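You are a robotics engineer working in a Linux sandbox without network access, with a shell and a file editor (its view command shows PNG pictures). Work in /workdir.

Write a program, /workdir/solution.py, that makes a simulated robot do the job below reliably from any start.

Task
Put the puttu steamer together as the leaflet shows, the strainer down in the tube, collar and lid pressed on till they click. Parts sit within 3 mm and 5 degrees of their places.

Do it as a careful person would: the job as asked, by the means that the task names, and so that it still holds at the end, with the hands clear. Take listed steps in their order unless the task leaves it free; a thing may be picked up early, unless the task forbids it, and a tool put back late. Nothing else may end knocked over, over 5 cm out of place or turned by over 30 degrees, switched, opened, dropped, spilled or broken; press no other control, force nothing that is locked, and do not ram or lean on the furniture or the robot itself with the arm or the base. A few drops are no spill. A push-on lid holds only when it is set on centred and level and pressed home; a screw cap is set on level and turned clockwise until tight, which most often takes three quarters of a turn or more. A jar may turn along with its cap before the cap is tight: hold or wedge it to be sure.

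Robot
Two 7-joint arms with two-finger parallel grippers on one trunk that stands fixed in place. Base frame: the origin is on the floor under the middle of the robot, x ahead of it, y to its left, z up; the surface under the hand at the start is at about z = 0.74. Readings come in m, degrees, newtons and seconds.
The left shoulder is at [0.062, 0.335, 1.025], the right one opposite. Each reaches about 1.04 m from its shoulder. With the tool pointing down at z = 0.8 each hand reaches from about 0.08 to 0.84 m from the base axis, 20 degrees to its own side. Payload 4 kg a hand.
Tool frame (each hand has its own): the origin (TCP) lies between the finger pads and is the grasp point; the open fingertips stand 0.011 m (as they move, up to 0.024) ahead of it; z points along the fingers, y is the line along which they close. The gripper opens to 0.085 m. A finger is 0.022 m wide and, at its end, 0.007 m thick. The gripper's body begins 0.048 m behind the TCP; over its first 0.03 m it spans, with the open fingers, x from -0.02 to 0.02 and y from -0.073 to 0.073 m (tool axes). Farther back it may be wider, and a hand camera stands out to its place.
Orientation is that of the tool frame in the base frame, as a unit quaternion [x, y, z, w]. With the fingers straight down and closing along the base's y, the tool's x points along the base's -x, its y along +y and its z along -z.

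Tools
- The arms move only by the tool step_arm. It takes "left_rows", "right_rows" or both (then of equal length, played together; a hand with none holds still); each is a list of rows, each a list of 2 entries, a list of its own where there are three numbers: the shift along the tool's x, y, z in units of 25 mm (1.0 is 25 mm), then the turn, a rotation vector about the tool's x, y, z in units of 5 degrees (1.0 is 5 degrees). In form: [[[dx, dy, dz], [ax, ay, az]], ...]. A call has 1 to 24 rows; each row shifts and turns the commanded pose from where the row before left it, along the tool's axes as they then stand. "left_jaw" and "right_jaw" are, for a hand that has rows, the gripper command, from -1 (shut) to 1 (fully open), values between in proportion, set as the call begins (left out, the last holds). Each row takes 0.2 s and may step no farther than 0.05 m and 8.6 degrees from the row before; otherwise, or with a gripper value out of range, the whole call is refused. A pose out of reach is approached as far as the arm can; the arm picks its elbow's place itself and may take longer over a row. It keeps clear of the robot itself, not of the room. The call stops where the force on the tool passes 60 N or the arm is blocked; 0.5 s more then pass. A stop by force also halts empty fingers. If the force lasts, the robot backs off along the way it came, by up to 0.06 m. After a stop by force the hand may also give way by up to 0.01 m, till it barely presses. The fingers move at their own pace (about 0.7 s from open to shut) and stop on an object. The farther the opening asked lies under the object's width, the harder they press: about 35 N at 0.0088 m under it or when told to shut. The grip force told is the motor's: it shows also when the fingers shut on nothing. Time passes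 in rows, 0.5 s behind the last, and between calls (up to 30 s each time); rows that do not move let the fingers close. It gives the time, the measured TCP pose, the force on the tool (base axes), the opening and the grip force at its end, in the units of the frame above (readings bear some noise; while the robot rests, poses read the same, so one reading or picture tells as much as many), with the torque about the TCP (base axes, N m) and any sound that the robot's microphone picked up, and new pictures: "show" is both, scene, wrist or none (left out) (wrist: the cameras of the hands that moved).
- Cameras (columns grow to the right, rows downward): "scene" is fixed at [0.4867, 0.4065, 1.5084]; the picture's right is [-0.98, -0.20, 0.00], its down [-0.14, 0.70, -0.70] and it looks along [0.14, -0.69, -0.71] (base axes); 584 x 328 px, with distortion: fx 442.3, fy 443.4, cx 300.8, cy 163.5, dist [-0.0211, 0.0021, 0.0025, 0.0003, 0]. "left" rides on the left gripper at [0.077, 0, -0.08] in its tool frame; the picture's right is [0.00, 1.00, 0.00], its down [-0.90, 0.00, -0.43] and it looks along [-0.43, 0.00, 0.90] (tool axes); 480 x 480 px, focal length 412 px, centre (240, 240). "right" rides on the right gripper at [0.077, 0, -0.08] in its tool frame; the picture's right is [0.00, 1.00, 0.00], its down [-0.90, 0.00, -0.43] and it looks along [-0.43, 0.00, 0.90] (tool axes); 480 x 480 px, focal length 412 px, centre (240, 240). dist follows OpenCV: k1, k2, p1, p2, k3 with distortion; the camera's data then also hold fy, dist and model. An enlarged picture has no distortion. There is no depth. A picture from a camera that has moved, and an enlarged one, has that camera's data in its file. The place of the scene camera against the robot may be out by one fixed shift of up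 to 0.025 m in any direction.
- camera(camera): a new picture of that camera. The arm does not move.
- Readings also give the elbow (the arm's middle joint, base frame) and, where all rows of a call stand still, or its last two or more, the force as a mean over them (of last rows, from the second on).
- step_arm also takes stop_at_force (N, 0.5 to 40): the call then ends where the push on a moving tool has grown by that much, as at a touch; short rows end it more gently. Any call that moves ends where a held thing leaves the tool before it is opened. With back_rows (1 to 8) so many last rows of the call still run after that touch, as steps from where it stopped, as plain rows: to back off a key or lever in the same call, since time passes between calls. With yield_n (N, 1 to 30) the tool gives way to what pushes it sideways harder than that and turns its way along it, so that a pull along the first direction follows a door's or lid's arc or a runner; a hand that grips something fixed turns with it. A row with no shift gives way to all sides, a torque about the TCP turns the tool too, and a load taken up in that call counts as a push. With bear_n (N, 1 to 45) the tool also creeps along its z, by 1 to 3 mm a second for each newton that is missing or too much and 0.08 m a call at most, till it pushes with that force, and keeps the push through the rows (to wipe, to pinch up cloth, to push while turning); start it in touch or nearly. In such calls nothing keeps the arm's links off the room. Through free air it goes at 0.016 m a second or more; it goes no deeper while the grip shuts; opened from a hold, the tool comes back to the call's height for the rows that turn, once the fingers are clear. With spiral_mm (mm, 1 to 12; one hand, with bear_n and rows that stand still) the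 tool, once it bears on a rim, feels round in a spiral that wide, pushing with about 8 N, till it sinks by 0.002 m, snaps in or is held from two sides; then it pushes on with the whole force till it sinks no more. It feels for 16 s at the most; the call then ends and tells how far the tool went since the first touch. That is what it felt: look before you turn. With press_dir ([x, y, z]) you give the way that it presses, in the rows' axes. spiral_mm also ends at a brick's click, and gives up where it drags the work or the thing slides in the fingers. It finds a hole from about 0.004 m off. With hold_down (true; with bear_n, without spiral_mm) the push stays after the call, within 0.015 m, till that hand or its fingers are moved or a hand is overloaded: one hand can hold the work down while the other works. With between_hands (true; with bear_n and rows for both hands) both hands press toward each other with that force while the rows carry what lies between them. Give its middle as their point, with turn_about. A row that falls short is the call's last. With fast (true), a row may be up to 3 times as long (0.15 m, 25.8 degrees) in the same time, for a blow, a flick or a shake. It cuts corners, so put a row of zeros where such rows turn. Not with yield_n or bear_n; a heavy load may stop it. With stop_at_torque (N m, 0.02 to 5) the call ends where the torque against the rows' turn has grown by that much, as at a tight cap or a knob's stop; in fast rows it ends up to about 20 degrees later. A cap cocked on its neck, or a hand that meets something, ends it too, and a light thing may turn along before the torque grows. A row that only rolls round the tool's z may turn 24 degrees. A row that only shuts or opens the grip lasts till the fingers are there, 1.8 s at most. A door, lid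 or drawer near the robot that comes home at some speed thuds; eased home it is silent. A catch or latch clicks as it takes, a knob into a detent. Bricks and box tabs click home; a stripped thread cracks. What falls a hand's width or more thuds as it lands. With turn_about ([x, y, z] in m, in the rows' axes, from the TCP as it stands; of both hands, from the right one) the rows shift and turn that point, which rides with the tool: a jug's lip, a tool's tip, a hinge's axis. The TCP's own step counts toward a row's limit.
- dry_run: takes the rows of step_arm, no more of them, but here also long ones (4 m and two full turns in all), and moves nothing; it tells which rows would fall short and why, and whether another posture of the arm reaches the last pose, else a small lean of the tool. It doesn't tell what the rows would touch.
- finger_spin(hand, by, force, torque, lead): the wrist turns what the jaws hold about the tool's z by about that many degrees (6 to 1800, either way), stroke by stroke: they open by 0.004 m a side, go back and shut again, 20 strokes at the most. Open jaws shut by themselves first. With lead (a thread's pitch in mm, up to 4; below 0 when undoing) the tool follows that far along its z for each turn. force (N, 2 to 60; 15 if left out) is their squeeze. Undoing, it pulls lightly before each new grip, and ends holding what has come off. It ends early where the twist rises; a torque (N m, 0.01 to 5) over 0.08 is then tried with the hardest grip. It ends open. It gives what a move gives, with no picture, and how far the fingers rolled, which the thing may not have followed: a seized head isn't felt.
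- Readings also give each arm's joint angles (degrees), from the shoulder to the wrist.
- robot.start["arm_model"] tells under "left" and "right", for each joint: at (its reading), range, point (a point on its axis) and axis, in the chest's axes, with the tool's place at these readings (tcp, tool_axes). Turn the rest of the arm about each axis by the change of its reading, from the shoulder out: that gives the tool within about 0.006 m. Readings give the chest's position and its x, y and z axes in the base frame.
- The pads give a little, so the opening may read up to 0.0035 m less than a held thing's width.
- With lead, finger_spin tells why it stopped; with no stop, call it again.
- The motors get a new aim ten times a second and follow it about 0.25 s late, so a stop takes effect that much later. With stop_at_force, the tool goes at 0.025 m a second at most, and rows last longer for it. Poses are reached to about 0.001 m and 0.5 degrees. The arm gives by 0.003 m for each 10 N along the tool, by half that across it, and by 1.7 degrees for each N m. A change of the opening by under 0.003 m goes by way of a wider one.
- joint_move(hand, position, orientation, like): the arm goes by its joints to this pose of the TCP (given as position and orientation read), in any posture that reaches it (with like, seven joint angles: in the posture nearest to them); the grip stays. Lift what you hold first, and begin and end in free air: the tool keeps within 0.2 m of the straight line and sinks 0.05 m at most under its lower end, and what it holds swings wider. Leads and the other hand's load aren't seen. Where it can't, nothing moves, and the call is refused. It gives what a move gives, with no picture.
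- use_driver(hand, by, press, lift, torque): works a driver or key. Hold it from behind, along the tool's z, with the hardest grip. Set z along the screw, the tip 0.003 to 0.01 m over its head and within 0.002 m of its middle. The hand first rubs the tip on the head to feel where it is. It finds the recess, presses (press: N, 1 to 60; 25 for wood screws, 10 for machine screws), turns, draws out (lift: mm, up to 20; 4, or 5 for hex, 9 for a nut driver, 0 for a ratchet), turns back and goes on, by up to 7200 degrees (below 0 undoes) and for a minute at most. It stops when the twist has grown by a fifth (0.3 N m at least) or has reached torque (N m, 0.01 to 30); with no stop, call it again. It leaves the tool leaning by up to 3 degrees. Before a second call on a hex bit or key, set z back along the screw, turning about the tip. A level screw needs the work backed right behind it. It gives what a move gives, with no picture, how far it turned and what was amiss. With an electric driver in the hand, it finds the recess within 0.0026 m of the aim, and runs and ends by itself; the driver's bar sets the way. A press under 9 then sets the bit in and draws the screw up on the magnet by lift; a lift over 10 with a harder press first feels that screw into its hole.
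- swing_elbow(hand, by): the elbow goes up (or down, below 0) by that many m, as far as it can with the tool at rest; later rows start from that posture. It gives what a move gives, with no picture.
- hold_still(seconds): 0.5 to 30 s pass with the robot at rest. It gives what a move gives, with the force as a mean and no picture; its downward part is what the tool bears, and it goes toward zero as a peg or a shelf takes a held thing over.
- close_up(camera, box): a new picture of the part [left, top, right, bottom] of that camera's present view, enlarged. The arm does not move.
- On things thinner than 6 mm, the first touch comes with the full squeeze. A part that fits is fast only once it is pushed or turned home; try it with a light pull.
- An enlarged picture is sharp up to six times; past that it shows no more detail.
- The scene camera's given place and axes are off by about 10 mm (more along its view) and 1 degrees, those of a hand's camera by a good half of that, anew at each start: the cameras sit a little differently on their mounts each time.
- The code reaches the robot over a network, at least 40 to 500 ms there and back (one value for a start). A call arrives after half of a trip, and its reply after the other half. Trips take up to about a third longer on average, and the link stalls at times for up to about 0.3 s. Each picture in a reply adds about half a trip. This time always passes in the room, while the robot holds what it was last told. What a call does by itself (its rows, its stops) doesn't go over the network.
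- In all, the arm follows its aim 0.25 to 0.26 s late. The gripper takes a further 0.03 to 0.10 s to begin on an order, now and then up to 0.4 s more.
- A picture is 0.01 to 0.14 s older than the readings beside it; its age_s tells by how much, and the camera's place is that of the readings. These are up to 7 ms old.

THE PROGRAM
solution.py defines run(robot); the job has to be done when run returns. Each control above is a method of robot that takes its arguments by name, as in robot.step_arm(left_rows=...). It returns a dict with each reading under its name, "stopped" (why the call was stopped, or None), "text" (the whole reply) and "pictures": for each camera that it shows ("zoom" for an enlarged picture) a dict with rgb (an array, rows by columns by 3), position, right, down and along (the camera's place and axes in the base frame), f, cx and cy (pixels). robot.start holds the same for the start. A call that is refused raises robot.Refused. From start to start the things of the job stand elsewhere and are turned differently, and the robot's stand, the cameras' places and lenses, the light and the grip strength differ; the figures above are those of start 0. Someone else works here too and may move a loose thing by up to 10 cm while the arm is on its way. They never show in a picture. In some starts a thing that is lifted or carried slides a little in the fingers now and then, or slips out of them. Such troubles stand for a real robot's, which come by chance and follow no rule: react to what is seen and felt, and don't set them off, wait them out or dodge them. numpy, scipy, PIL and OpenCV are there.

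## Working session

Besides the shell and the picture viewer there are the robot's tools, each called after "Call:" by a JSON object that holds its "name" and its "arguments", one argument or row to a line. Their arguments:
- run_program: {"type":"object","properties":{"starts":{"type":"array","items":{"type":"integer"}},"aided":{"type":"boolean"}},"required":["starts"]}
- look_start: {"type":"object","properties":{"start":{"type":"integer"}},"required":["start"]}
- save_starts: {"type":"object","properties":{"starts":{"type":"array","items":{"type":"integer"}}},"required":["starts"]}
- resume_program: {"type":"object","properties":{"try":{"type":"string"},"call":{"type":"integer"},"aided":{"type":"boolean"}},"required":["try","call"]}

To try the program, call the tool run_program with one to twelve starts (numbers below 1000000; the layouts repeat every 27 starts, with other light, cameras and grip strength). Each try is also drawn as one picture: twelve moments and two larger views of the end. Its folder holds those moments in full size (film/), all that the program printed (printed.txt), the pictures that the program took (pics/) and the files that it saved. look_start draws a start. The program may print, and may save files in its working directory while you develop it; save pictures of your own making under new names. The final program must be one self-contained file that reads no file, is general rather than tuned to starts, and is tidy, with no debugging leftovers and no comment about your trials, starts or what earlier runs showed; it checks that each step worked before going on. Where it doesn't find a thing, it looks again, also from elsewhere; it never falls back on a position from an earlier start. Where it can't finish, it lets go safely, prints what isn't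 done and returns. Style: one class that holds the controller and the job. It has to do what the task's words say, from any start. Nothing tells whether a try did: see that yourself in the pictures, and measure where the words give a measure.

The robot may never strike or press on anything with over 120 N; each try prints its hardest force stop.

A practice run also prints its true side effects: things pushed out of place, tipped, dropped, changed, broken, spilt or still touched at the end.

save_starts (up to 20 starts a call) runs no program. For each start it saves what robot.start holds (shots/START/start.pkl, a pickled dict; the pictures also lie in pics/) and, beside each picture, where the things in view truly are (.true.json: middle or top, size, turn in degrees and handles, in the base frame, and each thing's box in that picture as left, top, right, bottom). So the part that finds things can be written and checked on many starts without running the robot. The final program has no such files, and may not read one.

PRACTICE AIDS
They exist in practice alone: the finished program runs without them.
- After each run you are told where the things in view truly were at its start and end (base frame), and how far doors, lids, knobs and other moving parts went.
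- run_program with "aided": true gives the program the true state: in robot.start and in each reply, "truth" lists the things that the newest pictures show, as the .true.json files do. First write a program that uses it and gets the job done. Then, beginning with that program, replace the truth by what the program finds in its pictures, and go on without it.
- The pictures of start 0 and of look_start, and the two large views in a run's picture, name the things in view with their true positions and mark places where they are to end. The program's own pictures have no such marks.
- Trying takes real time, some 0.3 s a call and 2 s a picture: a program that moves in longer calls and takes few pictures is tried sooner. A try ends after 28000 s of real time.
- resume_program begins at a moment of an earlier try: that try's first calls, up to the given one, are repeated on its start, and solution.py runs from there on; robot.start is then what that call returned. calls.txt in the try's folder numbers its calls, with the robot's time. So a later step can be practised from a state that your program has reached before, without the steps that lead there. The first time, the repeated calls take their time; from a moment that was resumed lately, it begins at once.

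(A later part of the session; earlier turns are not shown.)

```bash
cd /workdir; ls; wc core.py; cat mk.sh; sed -n 1,400p core.py
```

```text
__pycache__
core.py
dev
mk.sh
mkx.sh
pics
runs
shots
solution.py
start0
 1210  7780 65574 core.py
#!/bin/bash
cd /workdir; cat core.py dev/tail.py > solution.py; python3 -m py_compile solution.py
"""Puts a puttu steamer together: collar on the pot, tube in the collar, strainer in the tube, lid on top.

The right arm works alone and is guided by its hand camera. All parts are round, so each is found by
fitting its circular edges. A pose is a pair (position, axes) in the base frame; a part's position is
the middle of its foot. Lengths are in metres.
"""
from itertools import product

import cv2
import numpy as np
from scipy.spatial.distance import cdist
from scipy.spatial.transform import Rotation

UP = np.array([0.0, 0.0, 1.0])
LEVEL = np.eye(3)
STILL = [[0, 0, 0], [0, 0, 0]]
FULL_OPENING = 0.085
CAMERA_PLACE = np.array([0.077, 0.0, -0.08])
CAMERA_AXES = Rotation.from_euler("ZX", [90, -25.55], degrees=True).as_matrix()
MIDDLE = np.array([0.50, -0.25, 1.10])
MIDDLE_POSE = MIDDLE, Rotation.from_euler("ZYZ", [0, 165, 180], degrees=True).as_matrix()
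EASY_POSTURE = [45, 10, 45, 90, -6, 68, 0]
LEAST_ELBOW_BEND = 12
LOOKOUTS = [((0.50, -0.28, 1.10), 0, 15), ((0.56, -0.08, 1.10), 50, 28),
            ((0.64, -0.30, 1.08), -45, 28), ((0.45, -0.15, 1.08), -80, 5)]
MORE_LOOKOUTS = [((0.42, -0.33, 1.10), -20, 8), ((0.44, -0.02, 1.10), 20, 15),
                 ((0.66, 0.08, 1.06), 30, 35), ((0.68, -0.14, 1.10), 0, 32), ((0.55, -0.36, 1.10), -30, 25)]

# edges: (profile as (radius, height) points, +1 outline or -1 hole, +1 brighter or -1 darker inside, channel)
# body: the cylinders (radius, bottom, top) that make up the part
# on, seat: what carries it and how high over the counter its foot then is
# width, tips, opening: how wide it is where the pads take it, the fingertips' height there and their opening before
# span: the opening that puts both fingertips on its top; leans: how far the hand may lean while it sets the part in
# rests: (tilt, height of its middle) for each way that it can lie; settles: the tilt from which it falls back upright
# across: (width, heights along its axis, slant of the pads to that axis as a sine) for taking it when it lies
PARTS = {
    "pot": dict(
        edges=[([(0.039, 0.110)], 1, 0, "grey"), ([(0.0323, 0.110)], 1, 0, "grey")],
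        body=[(0.076, 0, 0.060), (0.068, 0.060, 0.075), (0.056, 0.075, 0.090), (0.040, 0.090, 0.110)], seat=0.0),
    "collar": dict(
        edges=[([(0.0389, 0.023), (0.0386, 0.012)], 1, 1, "red"), ([(0.023, 0.021), (0.0236, 0.0)], -1, -1, "red")],
        body=[(0.032, 0, 0.012), (0.039, 0.012, 0.024)], on="pot", seat=0.098, clicks=True,
        width=0.078, tips=0.013, opening=0.085, span=0.055, leans=55,
        rests=[(180, 0.012), (90, 0.039)], settles=75, across=(0.078, [0.018], 0.05)),
    "tube": dict(
        edges=[([(0.029, 0.155)], 1, 1, "grey"), ([(0.0272, 0.155)], 1, -1, "grey")],
        body=[(0.023, 0, 0.018), (0.029, 0.018, 0.155)], on="collar", seat=0.1045, clicks=False,
        width=0.058, tips=0.128, opening=0.080, span=0.049, leans=45,
        rests=[(90, 0.029)], settles=4, across=(0.058, [0.135, 0.11, 0.085, 0.06, 0.035], 0.05)),
    "strainer": dict(
        edges=[([(0.0252, 0.0026)], 1, 1, "grey"), ([(0.0068, 0.1196), (0.0068, 0.107)], 1, 0, "grey")],
        body=[(0.025, 0, 0.003), (0.0027, 0.003, 0.106), (0.007, 0.106, 0.122)], on="tube", seat=0.126, clicks=False,
        width=0.014, tips=0.108, opening=0.045, span=0.0, leans=20,
        rests=[(99, 0.016)], settles=8, across=(0.0054, [0.08, 0.06, 0.04, 0.025], 0.05)),
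    "lid": dict(
        edges=[([(0.0302, 0.015), (0.0318, 0.001)], 1, 0, "grey"), ([(0.0112, 0.036), (0.0112, 0.027)], 1, -1, "grey")],
        body=[(0.0315, 0, 0.015), (0.011, 0.026, 0.039)], on="tube", seat=0.2455, clicks=True,
        width=0.022, tips=0.023, opening=0.050, span=0.0, leans=55,
        rests=[(133, 0.020), (180, 0.0195)], settles=50, across=(0.062, [0.007], 1)),
}
STEPS = ["collar", "tube", "strainer", "lid"]
ATTEMPTS = 10


class Setback(Exception):
    """A step did not work and has to begin again."""


def turn(vector):
    return cv2.Rodrigues(np.asarray(vector, float))[0]


def turn_between(a, b):
    return Rotation.from_matrix(b @ a.T).as_rotvec()


def hand_axes(heading, lean):
    """The tool's axes with the camera on top and the fingers leaning from straight down toward the heading."""
    return Rotation.from_euler("ZYZ", [heading, 180 - lean, 180], degrees=True).as_matrix()


def heading_of(axes):
    return np.degrees(np.arctan2(axes[0, 1], -axes[1, 1]))


def lean_of(axes):
    return np.degrees(np.arctan2(axes[2, 0], -axes[2, 2]))


def tilt_of(axes):
    return np.degrees(np.arccos(np.clip(axes[2, 2], -1, 1)))


def height_of(name):
    return PARTS[name]["body"][-1][2]


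def fingertip(opening):
    """How far the fingertips stand ahead of the TCP."""
    return np.sqrt(0.057 ** 2 - max(opening / 2 - 0.005, 0) ** 2) - 0.033


def jaw_for(opening):
    return float(np.clip(2 * opening / FULL_OPENING - 1, -1, 1))


def hand_balls(opening):
    """Balls (x, y, z, radius) in the tool frame that together cover the hand and wrist."""
    balls = [(0, 0, -0.09, 0.044), (0, 0, -0.14, 0.047), (0, 0, -0.20, 0.048), (0, 0, -0.26, 0.048),
             (0.083, 0, -0.09, 0.022), (-0.045, 0, -0.095, 0.026)]
    for side in (-1, 1):
        balls += [(x, side * (opening / 2 + 0.004), fingertip(opening) - back, 0.0065)
                  for x in (-0.0055, 0.0055) for back in (0.0055, 0.018)]
        balls += [(0, side * (opening / 2 + 0.011), -0.025, 0.016), (0, side * (0.03 + opening / 4), -0.06, 0.023),
                  (0.06, side * 0.025, -0.145, 0.028)]
    return np.array(balls)


def part_balls(name, pose):
    """Points on the part's body, as balls of no size."""
    profile = [(radius, z) for radius, bottom, top in PARTS[name]["body"] for z in np.r_[np.arange(bottom, top, 0.03), top]]
    return np.pad(circles(profile, 12).reshape(-1, 3) @ pose[1].T + pose[0], ((0, 0), (0, 1)))


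def cylinders(name, foot):
    """The upright part as cylinders (x, y, radius, bottom, top)."""
    return [(foot[0], foot[1], radius, foot[2] + bottom, foot[2] + top) for radius, bottom, top in PARTS[name]["body"]]


def distances(points, things, farthest=0.1):
    """How far each point is from the nearest of the upright cylinders; below zero within one."""
    low, high = points.min(0) - farthest, points.max(0) + farthest
    x, y, radius, _, top = things.T
    things = things[(top > low[2]) & (x + radius > low[0]) & (x - radius < high[0]) & (y + radius > low[1]) & (y - radius < high[1])]
    side = cdist(points[:, :2], things[:, :2]) - things[:, 2]
    over = np.maximum(points[:, 2:] - things[:, 4], things[:, 3] - points[:, 2:])
    return np.where((side > 0) & (over > 0), np.hypot(side, over), np.maximum(side, over)).min(1, initial=farthest)


def seen_from(frame, pose):
    return frame[1].T @ (pose[0] - frame[0]), frame[1].T @ pose[1]


def touch_pose(point, axes, opening):
    """The hand's pose that has the fingertips on the vertical through the point, their lower edge at its height."""
    return point + 0.011 * abs(axes[2, 0]) * UP - axes[:, 2] * fingertip(opening), axes


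def pinch_pose(point, axes, width):
    """The hand's pose that has the pads on the vertical through the point, their lower edge at its height."""
    return touch_pose(point, axes, width)[0] + 0.008 * axes[:, 2] * (1, 1, 0), axes


def grasp_pose(name, foot, axes):
    return pinch_pose(foot + PARTS[name]["tips"] * UP, axes, PARTS[name]["width"])


def straight_path(start, goals, step):
    poses = [start]
    for position, axes in goals:
        p0, axes0 = poses[-1]
        spin = turn_between(axes0, axes)
        n = int(max(np.linalg.norm(position - p0) / step, np.degrees(np.linalg.norm(spin)) / 8)) + 1
        poses += [(p0 + (position - p0) * k / n, turn(spin * k / n) @ axes0) for k in range(1, n + 1)]
    return poses


def rows_along(poses):
    return [[(a0.T @ (p1 - p0) / 0.025).tolist(), (np.degrees(a0.T @ turn_between(a0, a1)) / 5).tolist()]
            for (p0, a0), (p1, a1) in zip(poses, poses[1:])]


def project(view, points):
    x = (points - view["place"]) @ view["axes"]
    return view["centre"] + view["f"] * x[..., :2] / np.maximum(x[..., 2:], 1e-3)


def sample(image, pixels):
    at = pixels.reshape(len(pixels), -1, 2).astype(np.float32)
    values = cv2.remap(image, at, None, cv2.INTER_LINEAR, borderMode=cv2.BORDER_REPLICATE)
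    return values.reshape(pixels.shape[:-1] + image.shape[2:])


def slope_across(image, pixels, direction):
    return (sample(image, pixels - 0.75 * direction) - sample(image, pixels + 0.75 * direction)) / 1.5


def edge_merit(image, pixels, normals, polarity):
    """Near 1 where an edge with that normal lies within a pixel, near 0 or below elsewhere."""
    normals = normals[..., None, :]
    line = pixels[..., None, :] + np.array([[-0.8], [0], [0.8]]) * normals
    across, along = slope_across(image, line, normals), slope_across(image, line, normals[..., ::-1] * (1, -1))
    if polarity:
        across = (across * polarity).clip(0)
    return ((across ** 2 - 2 * along ** 2) / (across ** 2 + along ** 2 + 4)).max(-1)


def blank_out(view, points):
    """Marks the picture as hidden behind the convex thing with these corners."""
    hull = cv2.convexHull(project(view, points).clip(-5000, 5000).round().astype(np.int32))
    view["free"] = cv2.fillConvexPoly(view["free"].copy(), hull, 0)


def blank_part(view, name, pose):
    for radius, bottom, top in PARTS[name]["body"]:
        blank_out(view, circles([(radius + 0.003, bottom), (radius + 0.003, top)], 24).reshape(-1, 3) @ pose[1].T + pose[0])


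def circles(profile, count):
    angle = np.linspace(0, 2 * np.pi, count, endpoint=False)
    return np.array([np.column_stack([r * np.cos(angle), r * np.sin(angle), np.full(count, z)]) for r, z in profile])


def outline(view, edge, pose):
    """The points of an edge in the part's frame, their pixels and their outward normals in the picture."""
    profile, side = edge[:2]
    local = circles(profile, int(np.clip(profile[0][0] * 3000, 32, 96)))
    pixels = project(view, local @ pose[1].T + pose[0])
    normals = (np.roll(pixels[0], -1, 0) - np.roll(pixels[0], 1, 0))[:, ::-1] * (1, -1)
    normals /= np.linalg.norm(normals, axis=1, keepdims=True).clip(1e-9)
    normals *= np.sign(((pixels[0] - pixels[0].mean(0)) * normals).sum())
    outermost = np.argmax(side * (pixels * normals).sum(2), 0), np.arange(len(normals))
    return local[outermost], pixels[outermost], normals


def trace(view, name, pose, reach):
    """Looks for the part's edges within reach pixels of where the pose puts them."""
    found = []
    for edge in PARTS[name]["edges"]:
        local, pixels, normals = outline(view, edge, pose)
        shifts = np.arange(-reach - 0.5, reach + 0.51, 0.5)
        slope = slope_across(view[edge[3]], pixels[:, None] + shifts[:, None] * normals[:, None], normals[:, None])
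        slope = slope * edge[2] if edge[2] else abs(slope)
        left, mid, right = slope[:, :-2], slope[:, 1:-1], slope[:, 2:]
        merit = np.sqrt(mid.clip(0)) * (1 - 0.6 * (shifts[1:-1] / (reach + 0.5)) ** 2)
        merit *= (mid >= left) & (mid > right) & (mid > 1.5)
        best = np.arange(len(pixels)), merit.argmax(1)
        shift = shifts[1:-1][best[1]] + 0.25 * (left - right)[best] / np.minimum((left - 2 * mid + right)[best], -1e-6)
        good = (merit[best] > 0) & (sample(view["free"], pixels) > 0)
        found.append((local[good], (pixels + shift[:, None] * normals)[good], normals[good]))
    return [np.concatenate(column) for column in zip(*found)]


def misfit(view, traced, pose):
    """The traced edges' distances from the model in pixels, their change per shift of a point, and the points."""
    local, pixels, normals = traced
    points = local @ pose[1].T + pose[0]
    x = (points - view["place"]) @ view["axes"]
    change = np.column_stack([normals, -(normals * x[:, :2]).sum(1) / x[:, 2]]) * view["f"] / x[:, 2:]
    return ((pixels - project(view, points)) * normals).sum(1), change @ view["axes"].T, points


def fit(view, name, pose, off=0.004, rise=0.001, tilt=1e-4):
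    """Fits the part to the picture; off, rise and tilt are how far its place, height and axis may be wrong."""
    prior = 1 / np.array([0.02, 0.02, rise, tilt, tilt, 1e-4]) ** 2
    pivot = PARTS[name]["edges"][0][0][0][1] * UP
    widest = max(off * view["f"] / np.linalg.norm(pose[0] + pivot - view["place"]), 5)
    moved = np.zeros(6)
    for reach in np.round(2 * np.maximum(widest * 0.65 ** np.arange(np.log(widest) / 0.43 + 1), 1.5)) / 2:
        traced = trace(view, name, pose, reach)
        for _ in range(3):
            distance, change, points = misfit(view, traced, pose)
            centre = pose[0] + pose[1] @ pivot
            jacobian = np.c_[change, np.cross(points - centre, change)]
            weighted = jacobian.T / (1 + (distance / (0.35 * reach)) ** 2) ** 2
            step = np.linalg.solve(weighted @ jacobian + np.diag(prior), weighted @ distance - prior * moved)
            moved += step
            axes = turn(step[3:]) @ pose[1]
            pose = (centre + step[:3] - axes @ pivot, axes)
    merits, shown = [], []
    for edge in PARTS[name]["edges"]:
        _, pixels, normals = outline(view, edge, pose)
        seen = sample(view["free"], pixels) > 0
        merits.append(edge_merit(view[edge[3]], pixels, normals, edge[2])[seen].mean() if seen.sum() > 5 else 0.0)
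        shown.append(seen.mean())
    return dict(name=name, view=view, pose=pose, traced=traced, merits=np.array(merits), shown=np.array(shown))


def ring_places(view, name, level, near, within, count):
    """The likeliest places of the upright part whose foot is at the given level, from its widest edges."""
    edges = PARTS[name]["edges"]
    radius, height = np.mean(edges[0][0], 0)
    radii = [radius] + [e[0][0][0] for e in edges[1:] if abs(e[0][0][1] - height) < 0.005]
    cell = max((view["place"][2] - level - height) / view["f"], 0.0005)
    span = int((within + radius) / cell) + 6
    to_world = np.array([[cell, 0, near[0] - span * cell], [0, cell, near[1] - span * cell], [0, 0, level + height]])
    lens = np.array([[view["f"], 0, view["centre"][0]], [0, view["f"], view["centre"][1]], [0, 0, 1]])
    warp = lens @ view["axes"].T @ (to_world - np.outer(view["place"], UP))
    flat, free = (cv2.warpPerspective(image, warp, (2 * span + 1,) * 2, flags=cv2.INTER_LINEAR | cv2.WARP_INVERSE_MAP)
                  for image in (view[edges[0][3]], view["free"]))
    flat, free = cv2.GaussianBlur(flat, (0, 0), 0.6), cv2.erode(free, None).astype(np.float32)
    gx, gy = cv2.Sobel(flat, -1, 1, 0) / 8, cv2.Sobel(flat, -1, 0, 1) / 8
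    weight = free / (gx ** 2 + gy ** 2 + 4)
    k = np.arange(-int(radius / cell) - 4, int(radius / cell) + 5)
    offset = k + 1j * k[:, None]
    ring = sum(np.exp(-0.5 * (abs(offset) - r / cell) ** 2) for r in radii)
    doubled = ring * np.exp(2j * np.angle(offset))
    cosine, sine, cover = (cv2.filter2D(field, -1, kernel.astype(np.float32), borderType=cv2.BORDER_CONSTANT) for field, kernel in
                           [((gx ** 2 - gy ** 2) * weight, doubled.real), (2 * gx * gy * weight, doubled.imag), (free, ring)])
    score = (cosine + sine) / np.maximum(cover, 0.6 * ring.sum())
    score *= cv2.circle(np.zeros_like(score), (span, span), int(within / cell), 1, -1)
    places = []
    for _ in range(count):
        _, best, _, spot = cv2.minMaxLoc(score)
        if best > 0.25:
            places.append(to_world @ (*spot, 1) - height * UP)
        cv2.circle(score, spot, int(0.006 / cell), 0, -1)
    return places


def is_steel(found):
    view, (foot, axes) = found["view"], found["pose"]
    radius, height = PARTS[found["name"]]["edges"][0][0][0]
    pixels = project(view, circles([(0.9 * radius, height)], 48)[0] @ axes.T + foot)
    red, _, blue = sample(view["rgb"], pixels).T
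    return np.median((red - blue) / (red + 10)) < 0.3


def sightings(view, name, level, near, within, count=4):
    """The fits of the upright part that the picture bears out, the best first."""
    places = ring_places(view, name, level, near, within, count) + [np.r_[near[:2], level]]
    fits = [fit(view, name, (place, LEVEL), off=0.003) for place in places]
    fits = [f for f in fits if f["merits"][0] > 0.55 and f["merits"][1] > 0.4 and f["shown"].min() > 0.45
            and (name == "collar" or is_steel(f))]
    return sorted(fits, key=lambda f: -f["merits"].sum())


def edge_field(view, name, blur):
    """At each pixel the direction of the edges round it, as a vector of twice their angle, and the pixel's weight."""
    image = view[PARTS[name]["edges"][0][3]]
    gx, gy = cv2.Sobel(image, -1, 1, 0) / 8, cv2.Sobel(image, -1, 0, 1) / 8
    field = np.dstack([gy ** 2 - gx ** 2, -2 * gx * gy]) * (view["free"] / (gx ** 2 + gy ** 2 + 9))[..., None]
    weight = np.maximum(view["free"], np.pad(np.full(np.subtract(image.shape, 8), 0.3), 4))
    return np.dstack([cv2.GaussianBlur(field, (0, 0), blur) * view["free"][..., None], weight]).astype(np.float32)


def wire_frame(name, gap):
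    """Rows (point, direction, end that must face the camera) along the part's flanks and rims, seen from its +y."""
    rows = []
    for radius, bottom, top in PARTS[name]["body"]:
        rows += [(x, 0, z, 0, 0, 1, 0) for x in (-radius, radius) for z in np.arange(bottom + gap / 2, top, gap)]
        rows += [(x, y, z, -y, x, 0, end * (y < 0)) for z, end in ((bottom, -1), (top, 1))
                 for x, y, _ in circles([(radius, 0)], int(6.3 * radius / gap) + 1)[0]]
    return (np.array(rows) - (0, 0, height_of(name) / 2, 0, 0, 0, 0)).astype(np.float32)


def wire_match(view, field, name, wire, states):
    """For each state (middle, yaw, tilt) of the part, the share of its wire frame that lies on edges, and that is in view."""
    yaw, tilt = states[:, 3:].T
    middle = ((states[:, :3] - view["place"]) @ view["axes"]).astype(np.float32)
    axis = (np.column_stack([np.sin(tilt) * np.cos(yaw), np.sin(tilt) * np.sin(yaw), np.cos(tilt)]) @ view["axes"]).astype(np.float32)
    side = np.cross(axis, middle)
    side /= np.linalg.norm(side, axis=1, keepdims=True).clip(1e-6)
    frame = np.stack([side, np.cross(axis, side), axis], 2)
    points, along = frame @ wire[:, :3].T + middle[..., None], frame @ wire[:, 3:6].T
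    rays = points[:, :2] / points[:, 2:].clip(1e-3)
    dx, dy = (along[:, :2] - rays * along[:, 2:]).transpose(1, 0, 2)
    cosine, sine, weight = sample(field, view["centre"] + view["f"] * rays.transpose(0, 2, 1)).transpose(2, 0, 1)
    match = (cosine * (dx ** 2 - dy ** 2) + sine * 2 * dx * dy) / (dx ** 2 + dy ** 2 + 1e-12)
    _, sight_y, sight_z = np.einsum("nij,ni->jn", frame, -middle)[..., None]
    radius, bottom, top = max(PARTS[name]["body"])
    to_widest = (wire[:, 2].clip(bottom - height_of(name) / 2, top - height_of(name) / 2) - wire[:, 2]) / (sight_z + 1e-9)
    hidden = (to_widest > 1e-4) & (np.hypot(wire[:, 0], wire[:, 1] + to_widest * sight_y) < radius)
    visible = (wire[:, 6] * sight_z >= 0) & ~hidden
    return (np.array([match, weight]) * visible).sum(2) / visible.sum(1)


def best_state(views, name, states):
    """Refines the likeliest of the part's states, coarse to fine; gives the best and its merit."""
    nudges = np.array(list(product((0, -0.01, 0.01), (0, -0.01, 0.01), [0], (0, -0.21, 0.21), [0])))
    for size, keep in ((1, 500), (0.5, 200), (0.25, 40), (0.12, 20), (0.06, 1)):
        fields = [edge_field(view, name, max(4 * size, 0.7)) for view in views]
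        wire = wire_frame(name, 0.012 if size > 0.4 else 0.005)
        tries = states[:, None] + size * nudges[:1 if len(states) > 500 else None]
        match, shown = np.hstack([sum(wire_match(view, field, name, wire, batch) for view, field in zip(views, fields))
                                  for batch in np.array_split(tries.reshape(-1, 5), tries.size // 20000 + 1)])
        merits = (match / np.maximum(shown, min(1.5, 0.6 * len(views)))).reshape(len(states), -1)
        best = np.argsort(-merits.max(1))[:keep]
        states = tries[best, merits[best].argmax(1)]
    return states[0], merits.max()


def pose_of(name, state):
    axes = Rotation.from_euler("ZY", state[3:]).as_matrix()
    return state[:3] - axes[:, 2] * height_of(name) / 2, axes


def stands_out(view):
    """Where the picture is much brighter or more coloured than the counter."""
    bright, dull = cv2.blur(view["rgb"].max(2), (3, 3)), cv2.blur(view["rgb"].min(2), (3, 3))
    return ((bright > 1.8 * np.percentile(bright, 35)) | (bright - dull > 0.25 * (bright + 10))).astype(np.uint8)


def without_strangers(view):
    """The picture without what can't be a part: brass, and wide bright faces such as the leaflet's and the wall's."""
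    red, green, blue = cv2.blur(view["rgb"], (3, 3)).transpose(2, 0, 1)
    brass = cv2.morphologyEx((green - blue > 0.2 * (red + 30)).astype(np.uint8), cv2.MORPH_OPEN, np.ones((5, 5)))
    bright = cv2.morphologyEx(stands_out(view), cv2.MORPH_CLOSE, np.ones((15, 15))) * cv2.dilate(view["free"], np.ones((9, 9)))
    cores = cv2.distanceTransform(bright, cv2.DIST_L2, 5) > 46
    faces = bright * (cv2.distanceTransform(1 - cores.astype(np.uint8), cv2.DIST_L2, 5) < 85)
```

```bash
cd /workdir; sed -n 400,820p core.py
```

```text
    faces = bright * (cv2.distanceTransform(1 - cores.astype(np.uint8), cv2.DIST_L2, 5) < 85)
    return dict(view, free=view["free"] * (1 - cv2.dilate(brass | faces, np.ones((9, 9)))))


class SteamerAssembler:
    def __init__(self, robot):
        self.robot = robot
        self.now = robot.start
        model = robot.start["arm_model"]["right"]
        chest, chest_axes = np.array(robot.start["chest position"]), np.array(robot.start["chest axes"])
        self.model_angles, self.limits = np.array(model["at"]), np.array(model["range"], float)
        self.limits[3, 0] = LEAST_ELBOW_BEND
        self.pivots, self.hinges = np.array(model["point"]) @ chest_axes + chest, np.array(model["axis"]) @ chest_axes
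        self.model_pose = (np.array(model["tcp"]) @ chest_axes + chest,
                           Rotation.from_matrix((np.array(model["tool_axes"]) @ chest_axes).T).as_matrix())
        self.mount_error = np.zeros(6)
        self.sag = np.zeros(3)
        self.counter = 0.74
        self.wall = self.pivots[1, 1] - 0.165
        self.handle = None
        self.view = None
        self.places = {}
        self.sighted = {}
        self.sighted_before = []
        self.clutter = []
        self.held = None
        self.grip_width = 0
        self.in_hand = None
        self.clicks = 0
        self.done = []

    # ---- moving ----

    def call(self, control, **arguments):
        """Works a control and takes in its readings, sounds and picture; returns why it was stopped, if it was."""
        try:
            self.now = getattr(self.robot, control)(**arguments)
        except self.robot.Refused as refusal:
            raise Setback(f"{control} was refused: {refusal}") from refusal
        heard = self.now.get("heard", "")
        self.clicks += heard.count("snap") - heard.count("pop")
        self.view = None
        if "right" in self.now["pictures"]:
            self.view = self.make_view(self.now["pictures"]["right"])
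            self.sag = self.view["hand"][0] - self.now["right_position"]
        if self.held and self.now["right_width"] < max(self.grip_width - 0.005, self.grip_width / 2):
            self.places[self.held] = np.r_[self.held_pose()[0][:2], self.counter]
            lost, self.held = self.held, None
            raise Setback(f"the {lost} slipped out of the fingers")
        return self.now["stopped"]

    def hand(self):
        """The hand's pose; the camera's place includes the arm's sag, which the plain reading lacks."""
        if self.view:
            return self.view["hand"]
        return self.now["right_position"] + self.sag, Rotation.from_quat(self.now["right_orientation"]).as_matrix()

    def move(self, *goals, step=0.04, look=True, **options):
        """Goes through the goals on straight lines; returns whether a touch that was asked for ended the move."""
        rows = rows_along(straight_path(self.hand(), goals, step)) + [STILL] * (2 if look else 0)
        for first in range(0, len(rows), 24):
            show = "wrist" if look and first + 24 >= len(rows) else "none"
            stopped = self.call("step_arm", right_rows=rows[first:first + 24], show=show, **options)
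            if stopped and "left the tool" in stopped and not self.held:
                return self.move(*goals, step=step, look=look, **options)
            if stopped and "stop_at_force" not in options:
                raise Setback(f"the arm was {stopped}")
            if stopped:
                return True
        return False

    def shift(self, by, **options):
        position, axes = self.hand()
        return self.move((position + by, axes), **options)

    def set_fingers(self, opening, look=False):
        self.call("step_arm", right_rows=[STILL] * 3, right_jaw=jaw_for(opening), show="wrist" if look else "none")

    def upward_force(self):
        self.call("hold_still", seconds=2.5)
        return self.now["right_mean force"][2]

    def look(self):
        if not self.view:
            self.call("step_arm", right_rows=[STILL], show="wrist")
        return self.view

    # ---- planning ----

    def forward(self, angles):
        rotation, shift, pivots, hinges = LEVEL, np.zeros(3), np.empty((7, 3)), np.empty((7, 3))
        for i, angle in enumerate(np.radians(angles - self.model_angles)):
            pivots[i], hinges[i] = rotation @ self.pivots[i] + shift, rotation @ self.hinges[i]
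            rotation = rotation @ turn(self.hinges[i] * angle)
            shift = pivots[i] - rotation @ self.pivots[i]
        return rotation @ self.model_pose[0] + shift, rotation @ self.model_pose[1], pivots, hinges

    def rehearse(self, poses, angles):
        """Follows the poses as the arm would; gives the least angle left to a joint that nears its limit, 0 if it fails."""
        spare, angles, forearms = np.inf, np.array(angles, float), []
        at_first = abs(angles[:, None] - self.limits)
        for position, axes in poses:
            for _ in range(10):
                p, a, pivots, hinges = self.forward(angles)
                error = np.r_[position - p, 0.3 * cv2.Rodrigues(axes @ a.T)[0].ravel()]
                if error @ error < 1e-6:
                    break
                jacobian = np.r_[np.cross(hinges, p - pivots).T, 0.3 * hinges.T]
                angles = angles + np.degrees(jacobian.T @ np.linalg.solve(jacobian @ jacobian.T + 1e-4 * np.eye(6), error))
            else:
                return 0
            room = min(pivots[3, 1] - self.wall - 0.095, pivots[5, 1] - self.wall - 0.075, np.hypot(*pivots[5, :2]) - 0.16)
            if forearms and room < min(last_room, 0):
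                return 0
            last_room = room - 0.002
            forearms.append(np.linspace(pivots[3], pivots[5], 7)[3:])
            left = (angles[:, None] - self.limits) * (1, -1)
            spare = left[left < at_first - 4].min(initial=spare)
        return spare if room > 0 and distances(np.vstack(forearms), self.obstacles(without=self.held)).min() > 0.07 else 0

    def obstacles(self, without=None):
        """Upright cylinders (x, y, radius, bottom, top) that cover the things on the counter."""
        things = [c for name, foot in self.places.items() if name != without for c in cylinders(name, foot)]
        for out, height in zip(np.linspace(0.08, 0.172, 10), np.linspace(0.071, 0.092, 10)):
            x, y, z = self.places["pot"] + self.handle * out + height * UP
            things.append((x, y, 0.012, z - 0.013, z + 0.008))
        return np.array(things + self.clutter)

    def clearance(self, pose, balls, things):
        """The least gap from the balls, which ride with the hand in that pose, to the things, the wall or the counter.

        The counter's height is known best, so a gap to it counts fourfold.
        """
        centres, radii = pose[0] + balls[:, :3] @ pose[1].T, balls[:, 3]
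        gaps = np.minimum(distances(centres, things), centres[:, 1] - self.wall) - radii
        return min(gaps.min(), 4 * (centres[:, 2] - radii - self.counter).min())

    def route(self, goal, opening):
        """Waypoints to the goal that keep the arm, the hand and its load clear of everything, or None."""
        start, things, balls = self.hand(), self.obstacles(without=self.held), hand_balls(opening)
        if self.held:
            balls = np.r_[balls, part_balls(self.held, self.in_hand)]
        ends = [(pose[0], self.clearance(pose, balls, things) - 0.002) for pose in (start, goal)]
        if ends[1][1] < -0.007:
            return None
        halfway = ((start[0] + goal[0]) / 2, turn(turn_between(start[1], goal[1]) / 2) @ start[1])
        ahead = turn(-np.radians(heading_of(goal[1])) * UP) @ goal[1]
        detours = [halfway, ((halfway[0] + MIDDLE) / 2, halfway[1]), (MIDDLE, ahead), MIDDLE_POSE]
        levels = max(start[0][2], goal[0][2]) + np.arange(0, 0.25, 0.04)
        upright = sorted(product((1, 0.5, 0), repeat=2), key=sum, reverse=True)
        for gap, z, (lift, drop), (place, axes) in product((0.025, 0.01), levels, upright, detours):
            waypoints = [(start[0] + lift * (z - start[0][2]) * UP, start[1]), (np.r_[place[:2], z], axes),
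                         (goal[0] + drop * (z - goal[0][2]) * UP, goal[1]), goal]
            if (all(self.clearance(pose, balls, things) > min([gap] + [least for end, least in ends if np.linalg.norm(pose[0] - end) < 0.13])
                    for pose in straight_path(start, waypoints, 0.015))
                    and self.rehearse(straight_path(start, waypoints, 0.05), self.now["right_joint angles"]) > 3):
                return waypoints
        return None

    def travel(self, goal, opening=None):
        """Goes to the goal round all obstacles and sets the fingers on the way."""
        widest = max(self.now["right_width"], opening or 0)
        waypoints = self.route(goal, widest)
        if waypoints is None:
            self.go_to_middle()
            waypoints = self.route(goal, widest)
        if waypoints is None:
            raise Setback("the arm has no free way")
        self.move(*waypoints, **({} if opening is None else {"right_jaw": jaw_for(opening)}))
        miss = seen_from(goal, self.hand())
        if np.linalg.norm(miss[0]) > 0.015 or tilt_of(miss[1]) > 4:
            raise Setback("the arm fell short")

    def go_to_middle(self):
        """Brings the arm to its easy posture, above everything."""
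        position, axes = self.hand()
        for _ in range(2):
            for goal in [(MIDDLE, hand_axes(heading, 15)) for heading in (0, 40, -40)] + [(np.r_[position[:2], MIDDLE[2]], axes)]:
                waypoints = self.route(goal, self.now["right_width"])
                if waypoints:
                    self.move(*waypoints, look=False)
                    return self.take_easy_posture()
            self.call("swing_elbow", hand="right", by=0.15)
        raise Setback("the arm has no free way")

    def take_easy_posture(self):
        orientation = Rotation.from_matrix(MIDDLE_POSE[1]).as_quat().tolist()
        self.call("joint_move", hand="right", position=MIDDLE.tolist(), orientation=orientation, like=EASY_POSTURE)

    def ease(self, poses):
        """The least spare angle, up to 15 degrees, with which the arm gets from its easy posture through the poses."""
        return min(self.rehearse(straight_path(MIDDLE_POSE, poses, 0.08), EASY_POSTURE), 15)

    def seat_of(self, name):
        return self.places["pot"] + PARTS[name]["seat"] * UP

    def mouth_of(self, name):
        base = PARTS[name]["on"]
        return self.seat_of(base) + height_of(base) * UP

    def stand_off(self, name, axes):
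        """Where the held part's foot waits so that the camera sees the whole mouth past it."""
        camera = grasp_pose(name, 0.06 * UP, axes)[0] + axes @ CAMERA_PLACE
        ray = axes @ CAMERA_AXES @ (0, -0.3, 1)
        return self.mouth_of(name) + 0.06 * UP - camera + ray * camera[2] / ray[2]

    def best_heading(self, lean, way_for):
        """The heading at the pot that is easiest on the arm for the poses that way_for(axes) gives, and its ease."""
        outward = self.places["pot"] - self.pivots[1]
        best = (-np.inf, 0)
        for heading in np.degrees(np.arctan2(outward[1], outward[0])) + np.array([0, -25, 25, -50, 50, -75, 75]):
            way = way_for(hand_axes(heading, lean))
            if best[0] < 15 and all(self.clearance(pose, hand_balls(FULL_OPENING)[:6], self.obstacles()) > 0.005 for pose in way):
                best = max(best, (self.ease(way), heading), key=lambda option: option[0])
        return best

    def easiest(self, options):
        """Of the options (merit, poses, choice), the choice that is best once the arm's ease counts too, or None."""
        best = (-np.inf, None)
        for merit, way, choice in sorted(options, key=lambda option: -option[0]):
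            ease = self.ease(way) if merit + 30 > best[0] else 0
            if ease > 3 and merit + 2 * ease > best[0]:
                best = (merit + 2 * ease, choice)
        return best[1]

    def safest_grasp(self, name, pose, opening, grasps):
        """Of the grasps (merit, hand's pose, way back), the pose and way back that leave most room for hand and part."""
        things, balls, options = self.obstacles(without=name), hand_balls(opening), []
        for merit, grasp, back in grasps:
            way = [(grasp[0] + out * back, grasp[1]) for out in np.linspace(0.085, 0, 10)]
            gap = min(self.clearance(at, balls, things) for at in way)
            if gap > 0.001:
                load = part_balls(name, seen_from(grasp, pose))
                *load_gaps, at_rest = (self.clearance(at, load, things) for at in way)
                if min(load_gaps) > min(at_rest, 0) - 0.003:
                    options.append((merit + 1500 * min(gap, 0.02) + 500 * min(load_gaps + [0.01]), [way[0], grasp], (grasp, back)))
        choice = self.easiest(options)
        if choice is None:
            raise Setback(f"there is no safe way to take the {name}")
        return choice

    def plan(self, name):
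        """Picks the hand's axes and way back for taking the part, and its heading for setting it in with the same lean."""
        part, foot, grasps, set_headings = PARTS[name], self.places[name], [], {}
        for lean in range(0, part["leans"] + 1, 5):
            set_ease, set_headings[lean] = self.best_heading(lean, lambda axes: [
                grasp_pose(name, place, axes) for place in (self.stand_off(name, axes), self.mouth_of(name), self.seat_of(name))])
            grasps += [(2 * set_ease - 20 * abs(lean - 10) / part["leans"] - 0.04 * abs(heading) - 0.1 * slant,
                        grasp_pose(name, foot, hand_axes(heading, lean)), -hand_axes(heading, slant)[:, 2])
                       for heading in range(-135, 136, 15) for slant in {0, lean, lean + 20} if set_ease > 3]
        (_, axes), back = self.safest_grasp(name, (foot, LEVEL), part["opening"], grasps)
        return axes, back, set_headings[round(lean_of(axes))]

    def plan_lift(self, name, pose, opening):
        """Picks the hand's pose and way back for taking the fallen part so that it can then be turned upright."""
        (width, heights, slant), axis, grasps = PARTS[name]["across"], pose[1][:, 2], []
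        headings = (np.degrees(np.arctan2(axis[1], axis[0])) + np.arange(0, 360, 15)) % 360 - 180
        for height, heading, lean in product(heights, headings[abs(headings) < 150], range(-45, 61, 5)):
            axes, point = hand_axes(heading, lean), pose[0] + height * axis
            grasp = pinch_pose(np.r_[point[:2], max(point[2] - 0.011, self.counter + 0.003)], axes, width)
            (position, turned), balls = seen_from(pose, grasp), hand_balls(opening)[:6]
            palm_gaps = distances(balls[:, :3] @ turned.T + position, np.array(cylinders(name, 0 * UP))) - balls[:, 3]
            skew = abs(axes[:, 1] @ axis)
            if skew < slant and palm_gaps.min() > 0.003:
                tilt_left = min(tilt_of(hand_axes(0, other) @ turned.T) for other in range(-45, 61, 5))
                merit = 25 * (tilt_left < PARTS[name]["settles"]) - 0.3 * tilt_left - 100 * skew ** 2 - 0.04 * abs(heading)
                for roll in (0, -0.35, 0.35):
                    rolled = point + turn(roll * axis) @ (grasp[0] - point), turn(roll * axis) @ axes
                    grasps += [(merit + back[2] - 30 * abs(roll), rolled, back) for back in (UP, -rolled[1][:, 2])]
        return self.safest_grasp(name, pose, opening, grasps)

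    def plan_landing(self, upright):
        """The hand's pose that has the held part on a free spot: upright enough, or else lying and handy to take again."""
        name, things = self.held, self.obstacles(without=self.held)
        load, balls = part_balls(name, self.in_hand)[:, :3], hand_balls(FULL_OPENING)
        spots = np.array(list(product(np.arange(0.40, 0.61, 0.05), np.arange(self.wall + 0.14, 0.08, 0.05), [self.counter + 0.02])))
        room = distances(spots, things, 0.14)
        tilt, tolerance = (0, PARTS[name]["settles"]) if upright else (PARTS[name]["rests"][0][0], 6)
        misses = {lean: abs(tilt_of(hand_axes(0, lean) @ self.in_hand[1]) - tilt) for lean in range(-90, 91, 5)}
        leans = [lean for lean, miss in misses.items() if miss < tolerance]
        options = []
        for lean, i, heading in product(leans, np.argsort(-room)[:15], range(-120, 121, 15)):
            axes = hand_axes(heading, lean)
            points, (x, y, _) = load @ axes.T, axes @ self.in_hand[1][:, 2]
            pose = np.r_[spots[i, :2] - points.mean(0)[:2], self.counter - points[:, 2].min()], axes
            next_grasp = [] if upright else [(pose[0] + 0.01 * UP, hand_axes(np.degrees(np.arctan2(-y, -x)), 50))]
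            gap = min(self.clearance(at, balls, things) for at in [pose] + next_grasp)
            if gap > 0.01 and distances(points + pose[0], things).min() > 0.015:
                merit = 500 * min(gap, 0.04) + 200 * room[i] - misses[lean] - 0.15 * abs(heading)
                options.append((merit, [(pose[0] + 0.1 * UP, axes), pose] + next_grasp, pose))
        return self.easiest(options)

    # ---- seeing ----

    def make_view(self, picture):
        rgb = picture["rgb"].astype(np.float32)
        brightness = rgb.sum(2)
        neutral = np.median(rgb[brightness <= np.median(brightness)], 0).clip(1)
        rgb *= neutral.mean() / neutral
        axes = Rotation.from_matrix(np.column_stack([picture[key] for key in ("right", "down", "along")])).as_matrix()
        tool_axes = axes @ CAMERA_AXES.T
        view = dict(told=(np.array(picture["position"]), axes), f=picture["f"], rgb=rgb,
                    centre=np.array([picture["cx"], picture["cy"]]) - 0.5,
                    hand=(picture["position"] - tool_axes @ CAMERA_PLACE, tool_axes),
                    grey=cv2.GaussianBlur(16 * np.sqrt(rgb.mean(2)), (0, 0), 0.7),
                    red=cv2.GaussianBlur(rgb[..., 0] - rgb[..., 1:].max(2), (0, 0), 0.7),
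                    free=np.pad(np.ones(np.subtract(brightness.shape, 8), np.uint8), 4))
        self.correct(view)
        half, tip = self.now["right_width"] / 2, fingertip(self.now["right_width"]) + 0.002
        finger = np.array([(0.013, half - 0.002, tip), (0.013, half + 0.010, tip), (0.013, half - 0.002, -0.05),
                           (0.020, half + 0.030, -0.03), (0.020, half + 0.030, -0.05)])
        for side in (-1, 1):
            blank_out(view, np.r_[finger * (1, side, 1), finger * (-1, side, 1)] @ tool_axes.T + view["hand"][0])
        return view

    def correct(self, view):
        place, axes = view["told"]
        view["place"], view["axes"] = place + axes @ self.mount_error[:3], axes @ turn(self.mount_error[3:])

    def level_of(self, name):
        return self.seat_of(name)[2] if name in self.done else self.counter

    def best_group(self, views, name):
        """The sightings of the part, one a view, that agree best on a place."""
        seen = [sightings(view, name, self.level_of(name), view["place"] + 0.4 * view["axes"][:, 2], 0.32) for view in views]
        groups = [[next(iter(near)) for near in ([f for f in fits if np.linalg.norm(f["pose"][0] - seed["pose"][0]) < 0.025]
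                                                 for fits in seen) if near] for fits in seen for seed in fits]
        return max(groups, key=lambda group: sum(f["merits"].sum() - 1 for f in group), default=[])

    def calibrate(self):
        """Finds the camera's mounting error and the counter's height with which all sightings agree; returns the places."""
        groups = list(self.sighted.values()) + self.sighted_before
        start = np.r_[np.zeros(6), 0.74, np.ravel([np.mean([f["pose"][0][:2] for f in group], 0) for group in groups])]
        prior = 20 / np.r_[[0.005] * 3, [0.008] * 3, 0.001, [1.0] * 2 * len(groups)] ** 2
        x = np.r_[self.mount_error, self.counter, start[7:]]
        for softness in (8, 4, 2, 1, 1, 0.7, 0.7):
            matrix, vector = np.diag(prior), prior * (start - x)
            for i, group in enumerate(groups):
                for found in group:
                    view = found["view"]
                    self.correct(view)
                    distance, change, points = misfit(view, found["traced"], (np.r_[x[7 + 2 * i:9 + 2 * i], x[6]], LEVEL))
                    jacobian = np.zeros((len(distance), len(x)))
                    jacobian[:, :3] = -change @ view["axes"]
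                    jacobian[:, 3:6] = -np.cross(points - view["place"], change) @ view["axes"]
                    jacobian[:, 6], jacobian[:, 7 + 2 * i:9 + 2 * i] = change[:, 2], change[:, :2]
                    weighted = jacobian.T / (1 + (distance / softness) ** 2)
                    matrix, vector = matrix + weighted @ jacobian, vector + weighted @ distance
            x += np.linalg.solve(matrix, vector)
            self.mount_error, self.counter = x[:6].copy(), x[6]
        self.correct(self.view)
        return {name: np.r_[x[7 + 2 * i:9 + 2 * i], x[6]] for i, name in enumerate(self.sighted)}

    def find_handle(self, views):
        """The direction of the pot's handle, from its two long edges."""
        angle = np.radians(np.arange(0, 360, 0.5))
        way = np.column_stack([np.cos(angle), np.sin(angle), 0 * angle])[:, None]
        spine = self.places["pot"] + way * np.linspace(0.085, 0.172, 24)[:, None] + np.outer(np.linspace(0.072, 0.092, 24), UP)
        score = 0
        for view in views:
            for side in (-0.01, 0.01):
                pixels = project(view, spine + side * np.cross(UP, way))
                normals = (pixels[:, -1:] - pixels[:, :1])[..., ::-1] * (1, -1)
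                normals /= np.linalg.norm(normals, axis=2, keepdims=True)
                score += (edge_merit(view["grey"], pixels, normals, 0) * (sample(view["free"], pixels) > 0)).mean(1)
        return way[np.argmax(score), 0]

    def find_wall(self, views):
        """The y of the bright wall that ends the dark counter on the right."""
        ys = np.arange(-0.35, -0.75, -0.002)
        x, y = np.meshgrid(np.arange(0.35, 0.8, 0.005), ys)
        strips = []
        for view in views:
            pixels = project(view, np.dstack([x, y, np.full_like(x, self.counter)]))
            strips.append(np.ma.array(sample(view["grey"], pixels), mask=sample(view["free"], pixels) == 0))
        profile = np.ma.median(np.ma.hstack(strips), 1).filled(np.inf)
        return ys[np.argmax(np.r_[profile[:-1] > 1.25 * np.median(profile[:30]), True])] + 0.012

    def get_ready(self):
        """Takes the left hand out of the way and turns the right one round, away from the wall."""
        left = np.array(self.now["left_position"]), Rotation.from_quat(self.now["left_orientation"]).as_matrix()
        if left[0][1] < 0.3:
            self.call("step_arm", left_rows=rows_along(straight_path(left, [(np.array([0.48, 0.36, 1.08]), left[1])], 0.04)))
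        way, inward = -np.sign(self.now["right_joint angles"][6]), MIDDLE - (0.04, 0, 0.02)
        heading = heading_of(self.hand()[1])
        self.move((inward, hand_axes(heading + 25 * way, 0)), (inward, hand_axes(heading + 100 * way, 0)),
                  MIDDLE_POSE, look=False)
        self.take_easy_posture()

    def survey(self):
        """Finds all parts, the handle and the wall, and calibrates the camera on the way."""
        views = []
        for lookouts in (LOOKOUTS, MORE_LOOKOUTS):
            for position, heading, lean in lookouts:
                self.move((np.array(position), hand_axes(heading, lean)))
                views.append(self.look())
            for _ in range(2):
                groups = {name: self.best_group(views, name) for name in PARTS}
                self.sighted = {name: group for name, group in groups.items() if group}
                if self.sighted:
                    self.places = self.calibrate()
                for view in views:
                    self.correct(view)
            if min(map(len, groups.values())) > 1:
                break
        if "pot" not in self.places:
            raise Setback("the pot was not found")
        self.handle, self.wall = self.find_handle(views), self.find_wall(views)

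    def blank_things(self, view, name, above):
        """The picture without what the load and the other things, as far as they rise over that level, hide."""
        view = dict(view)
        if self.held:
            blank_part(view, self.held, self.held_pose())
        for x, y, radius, bottom, top in self.obstacles(without=name)[:-len(self.clutter) or None]:
            points = circles([(radius, max(bottom, above)), (radius, top)], 16).reshape(-1, 3) + (x, y, 0)
            if top > above + 0.01 and ((points - view["place"]) @ view["axes"][:, 2]).min() > 0.01:
                blank_out(view, points)
        return view

    def clear_view(self, name):
```

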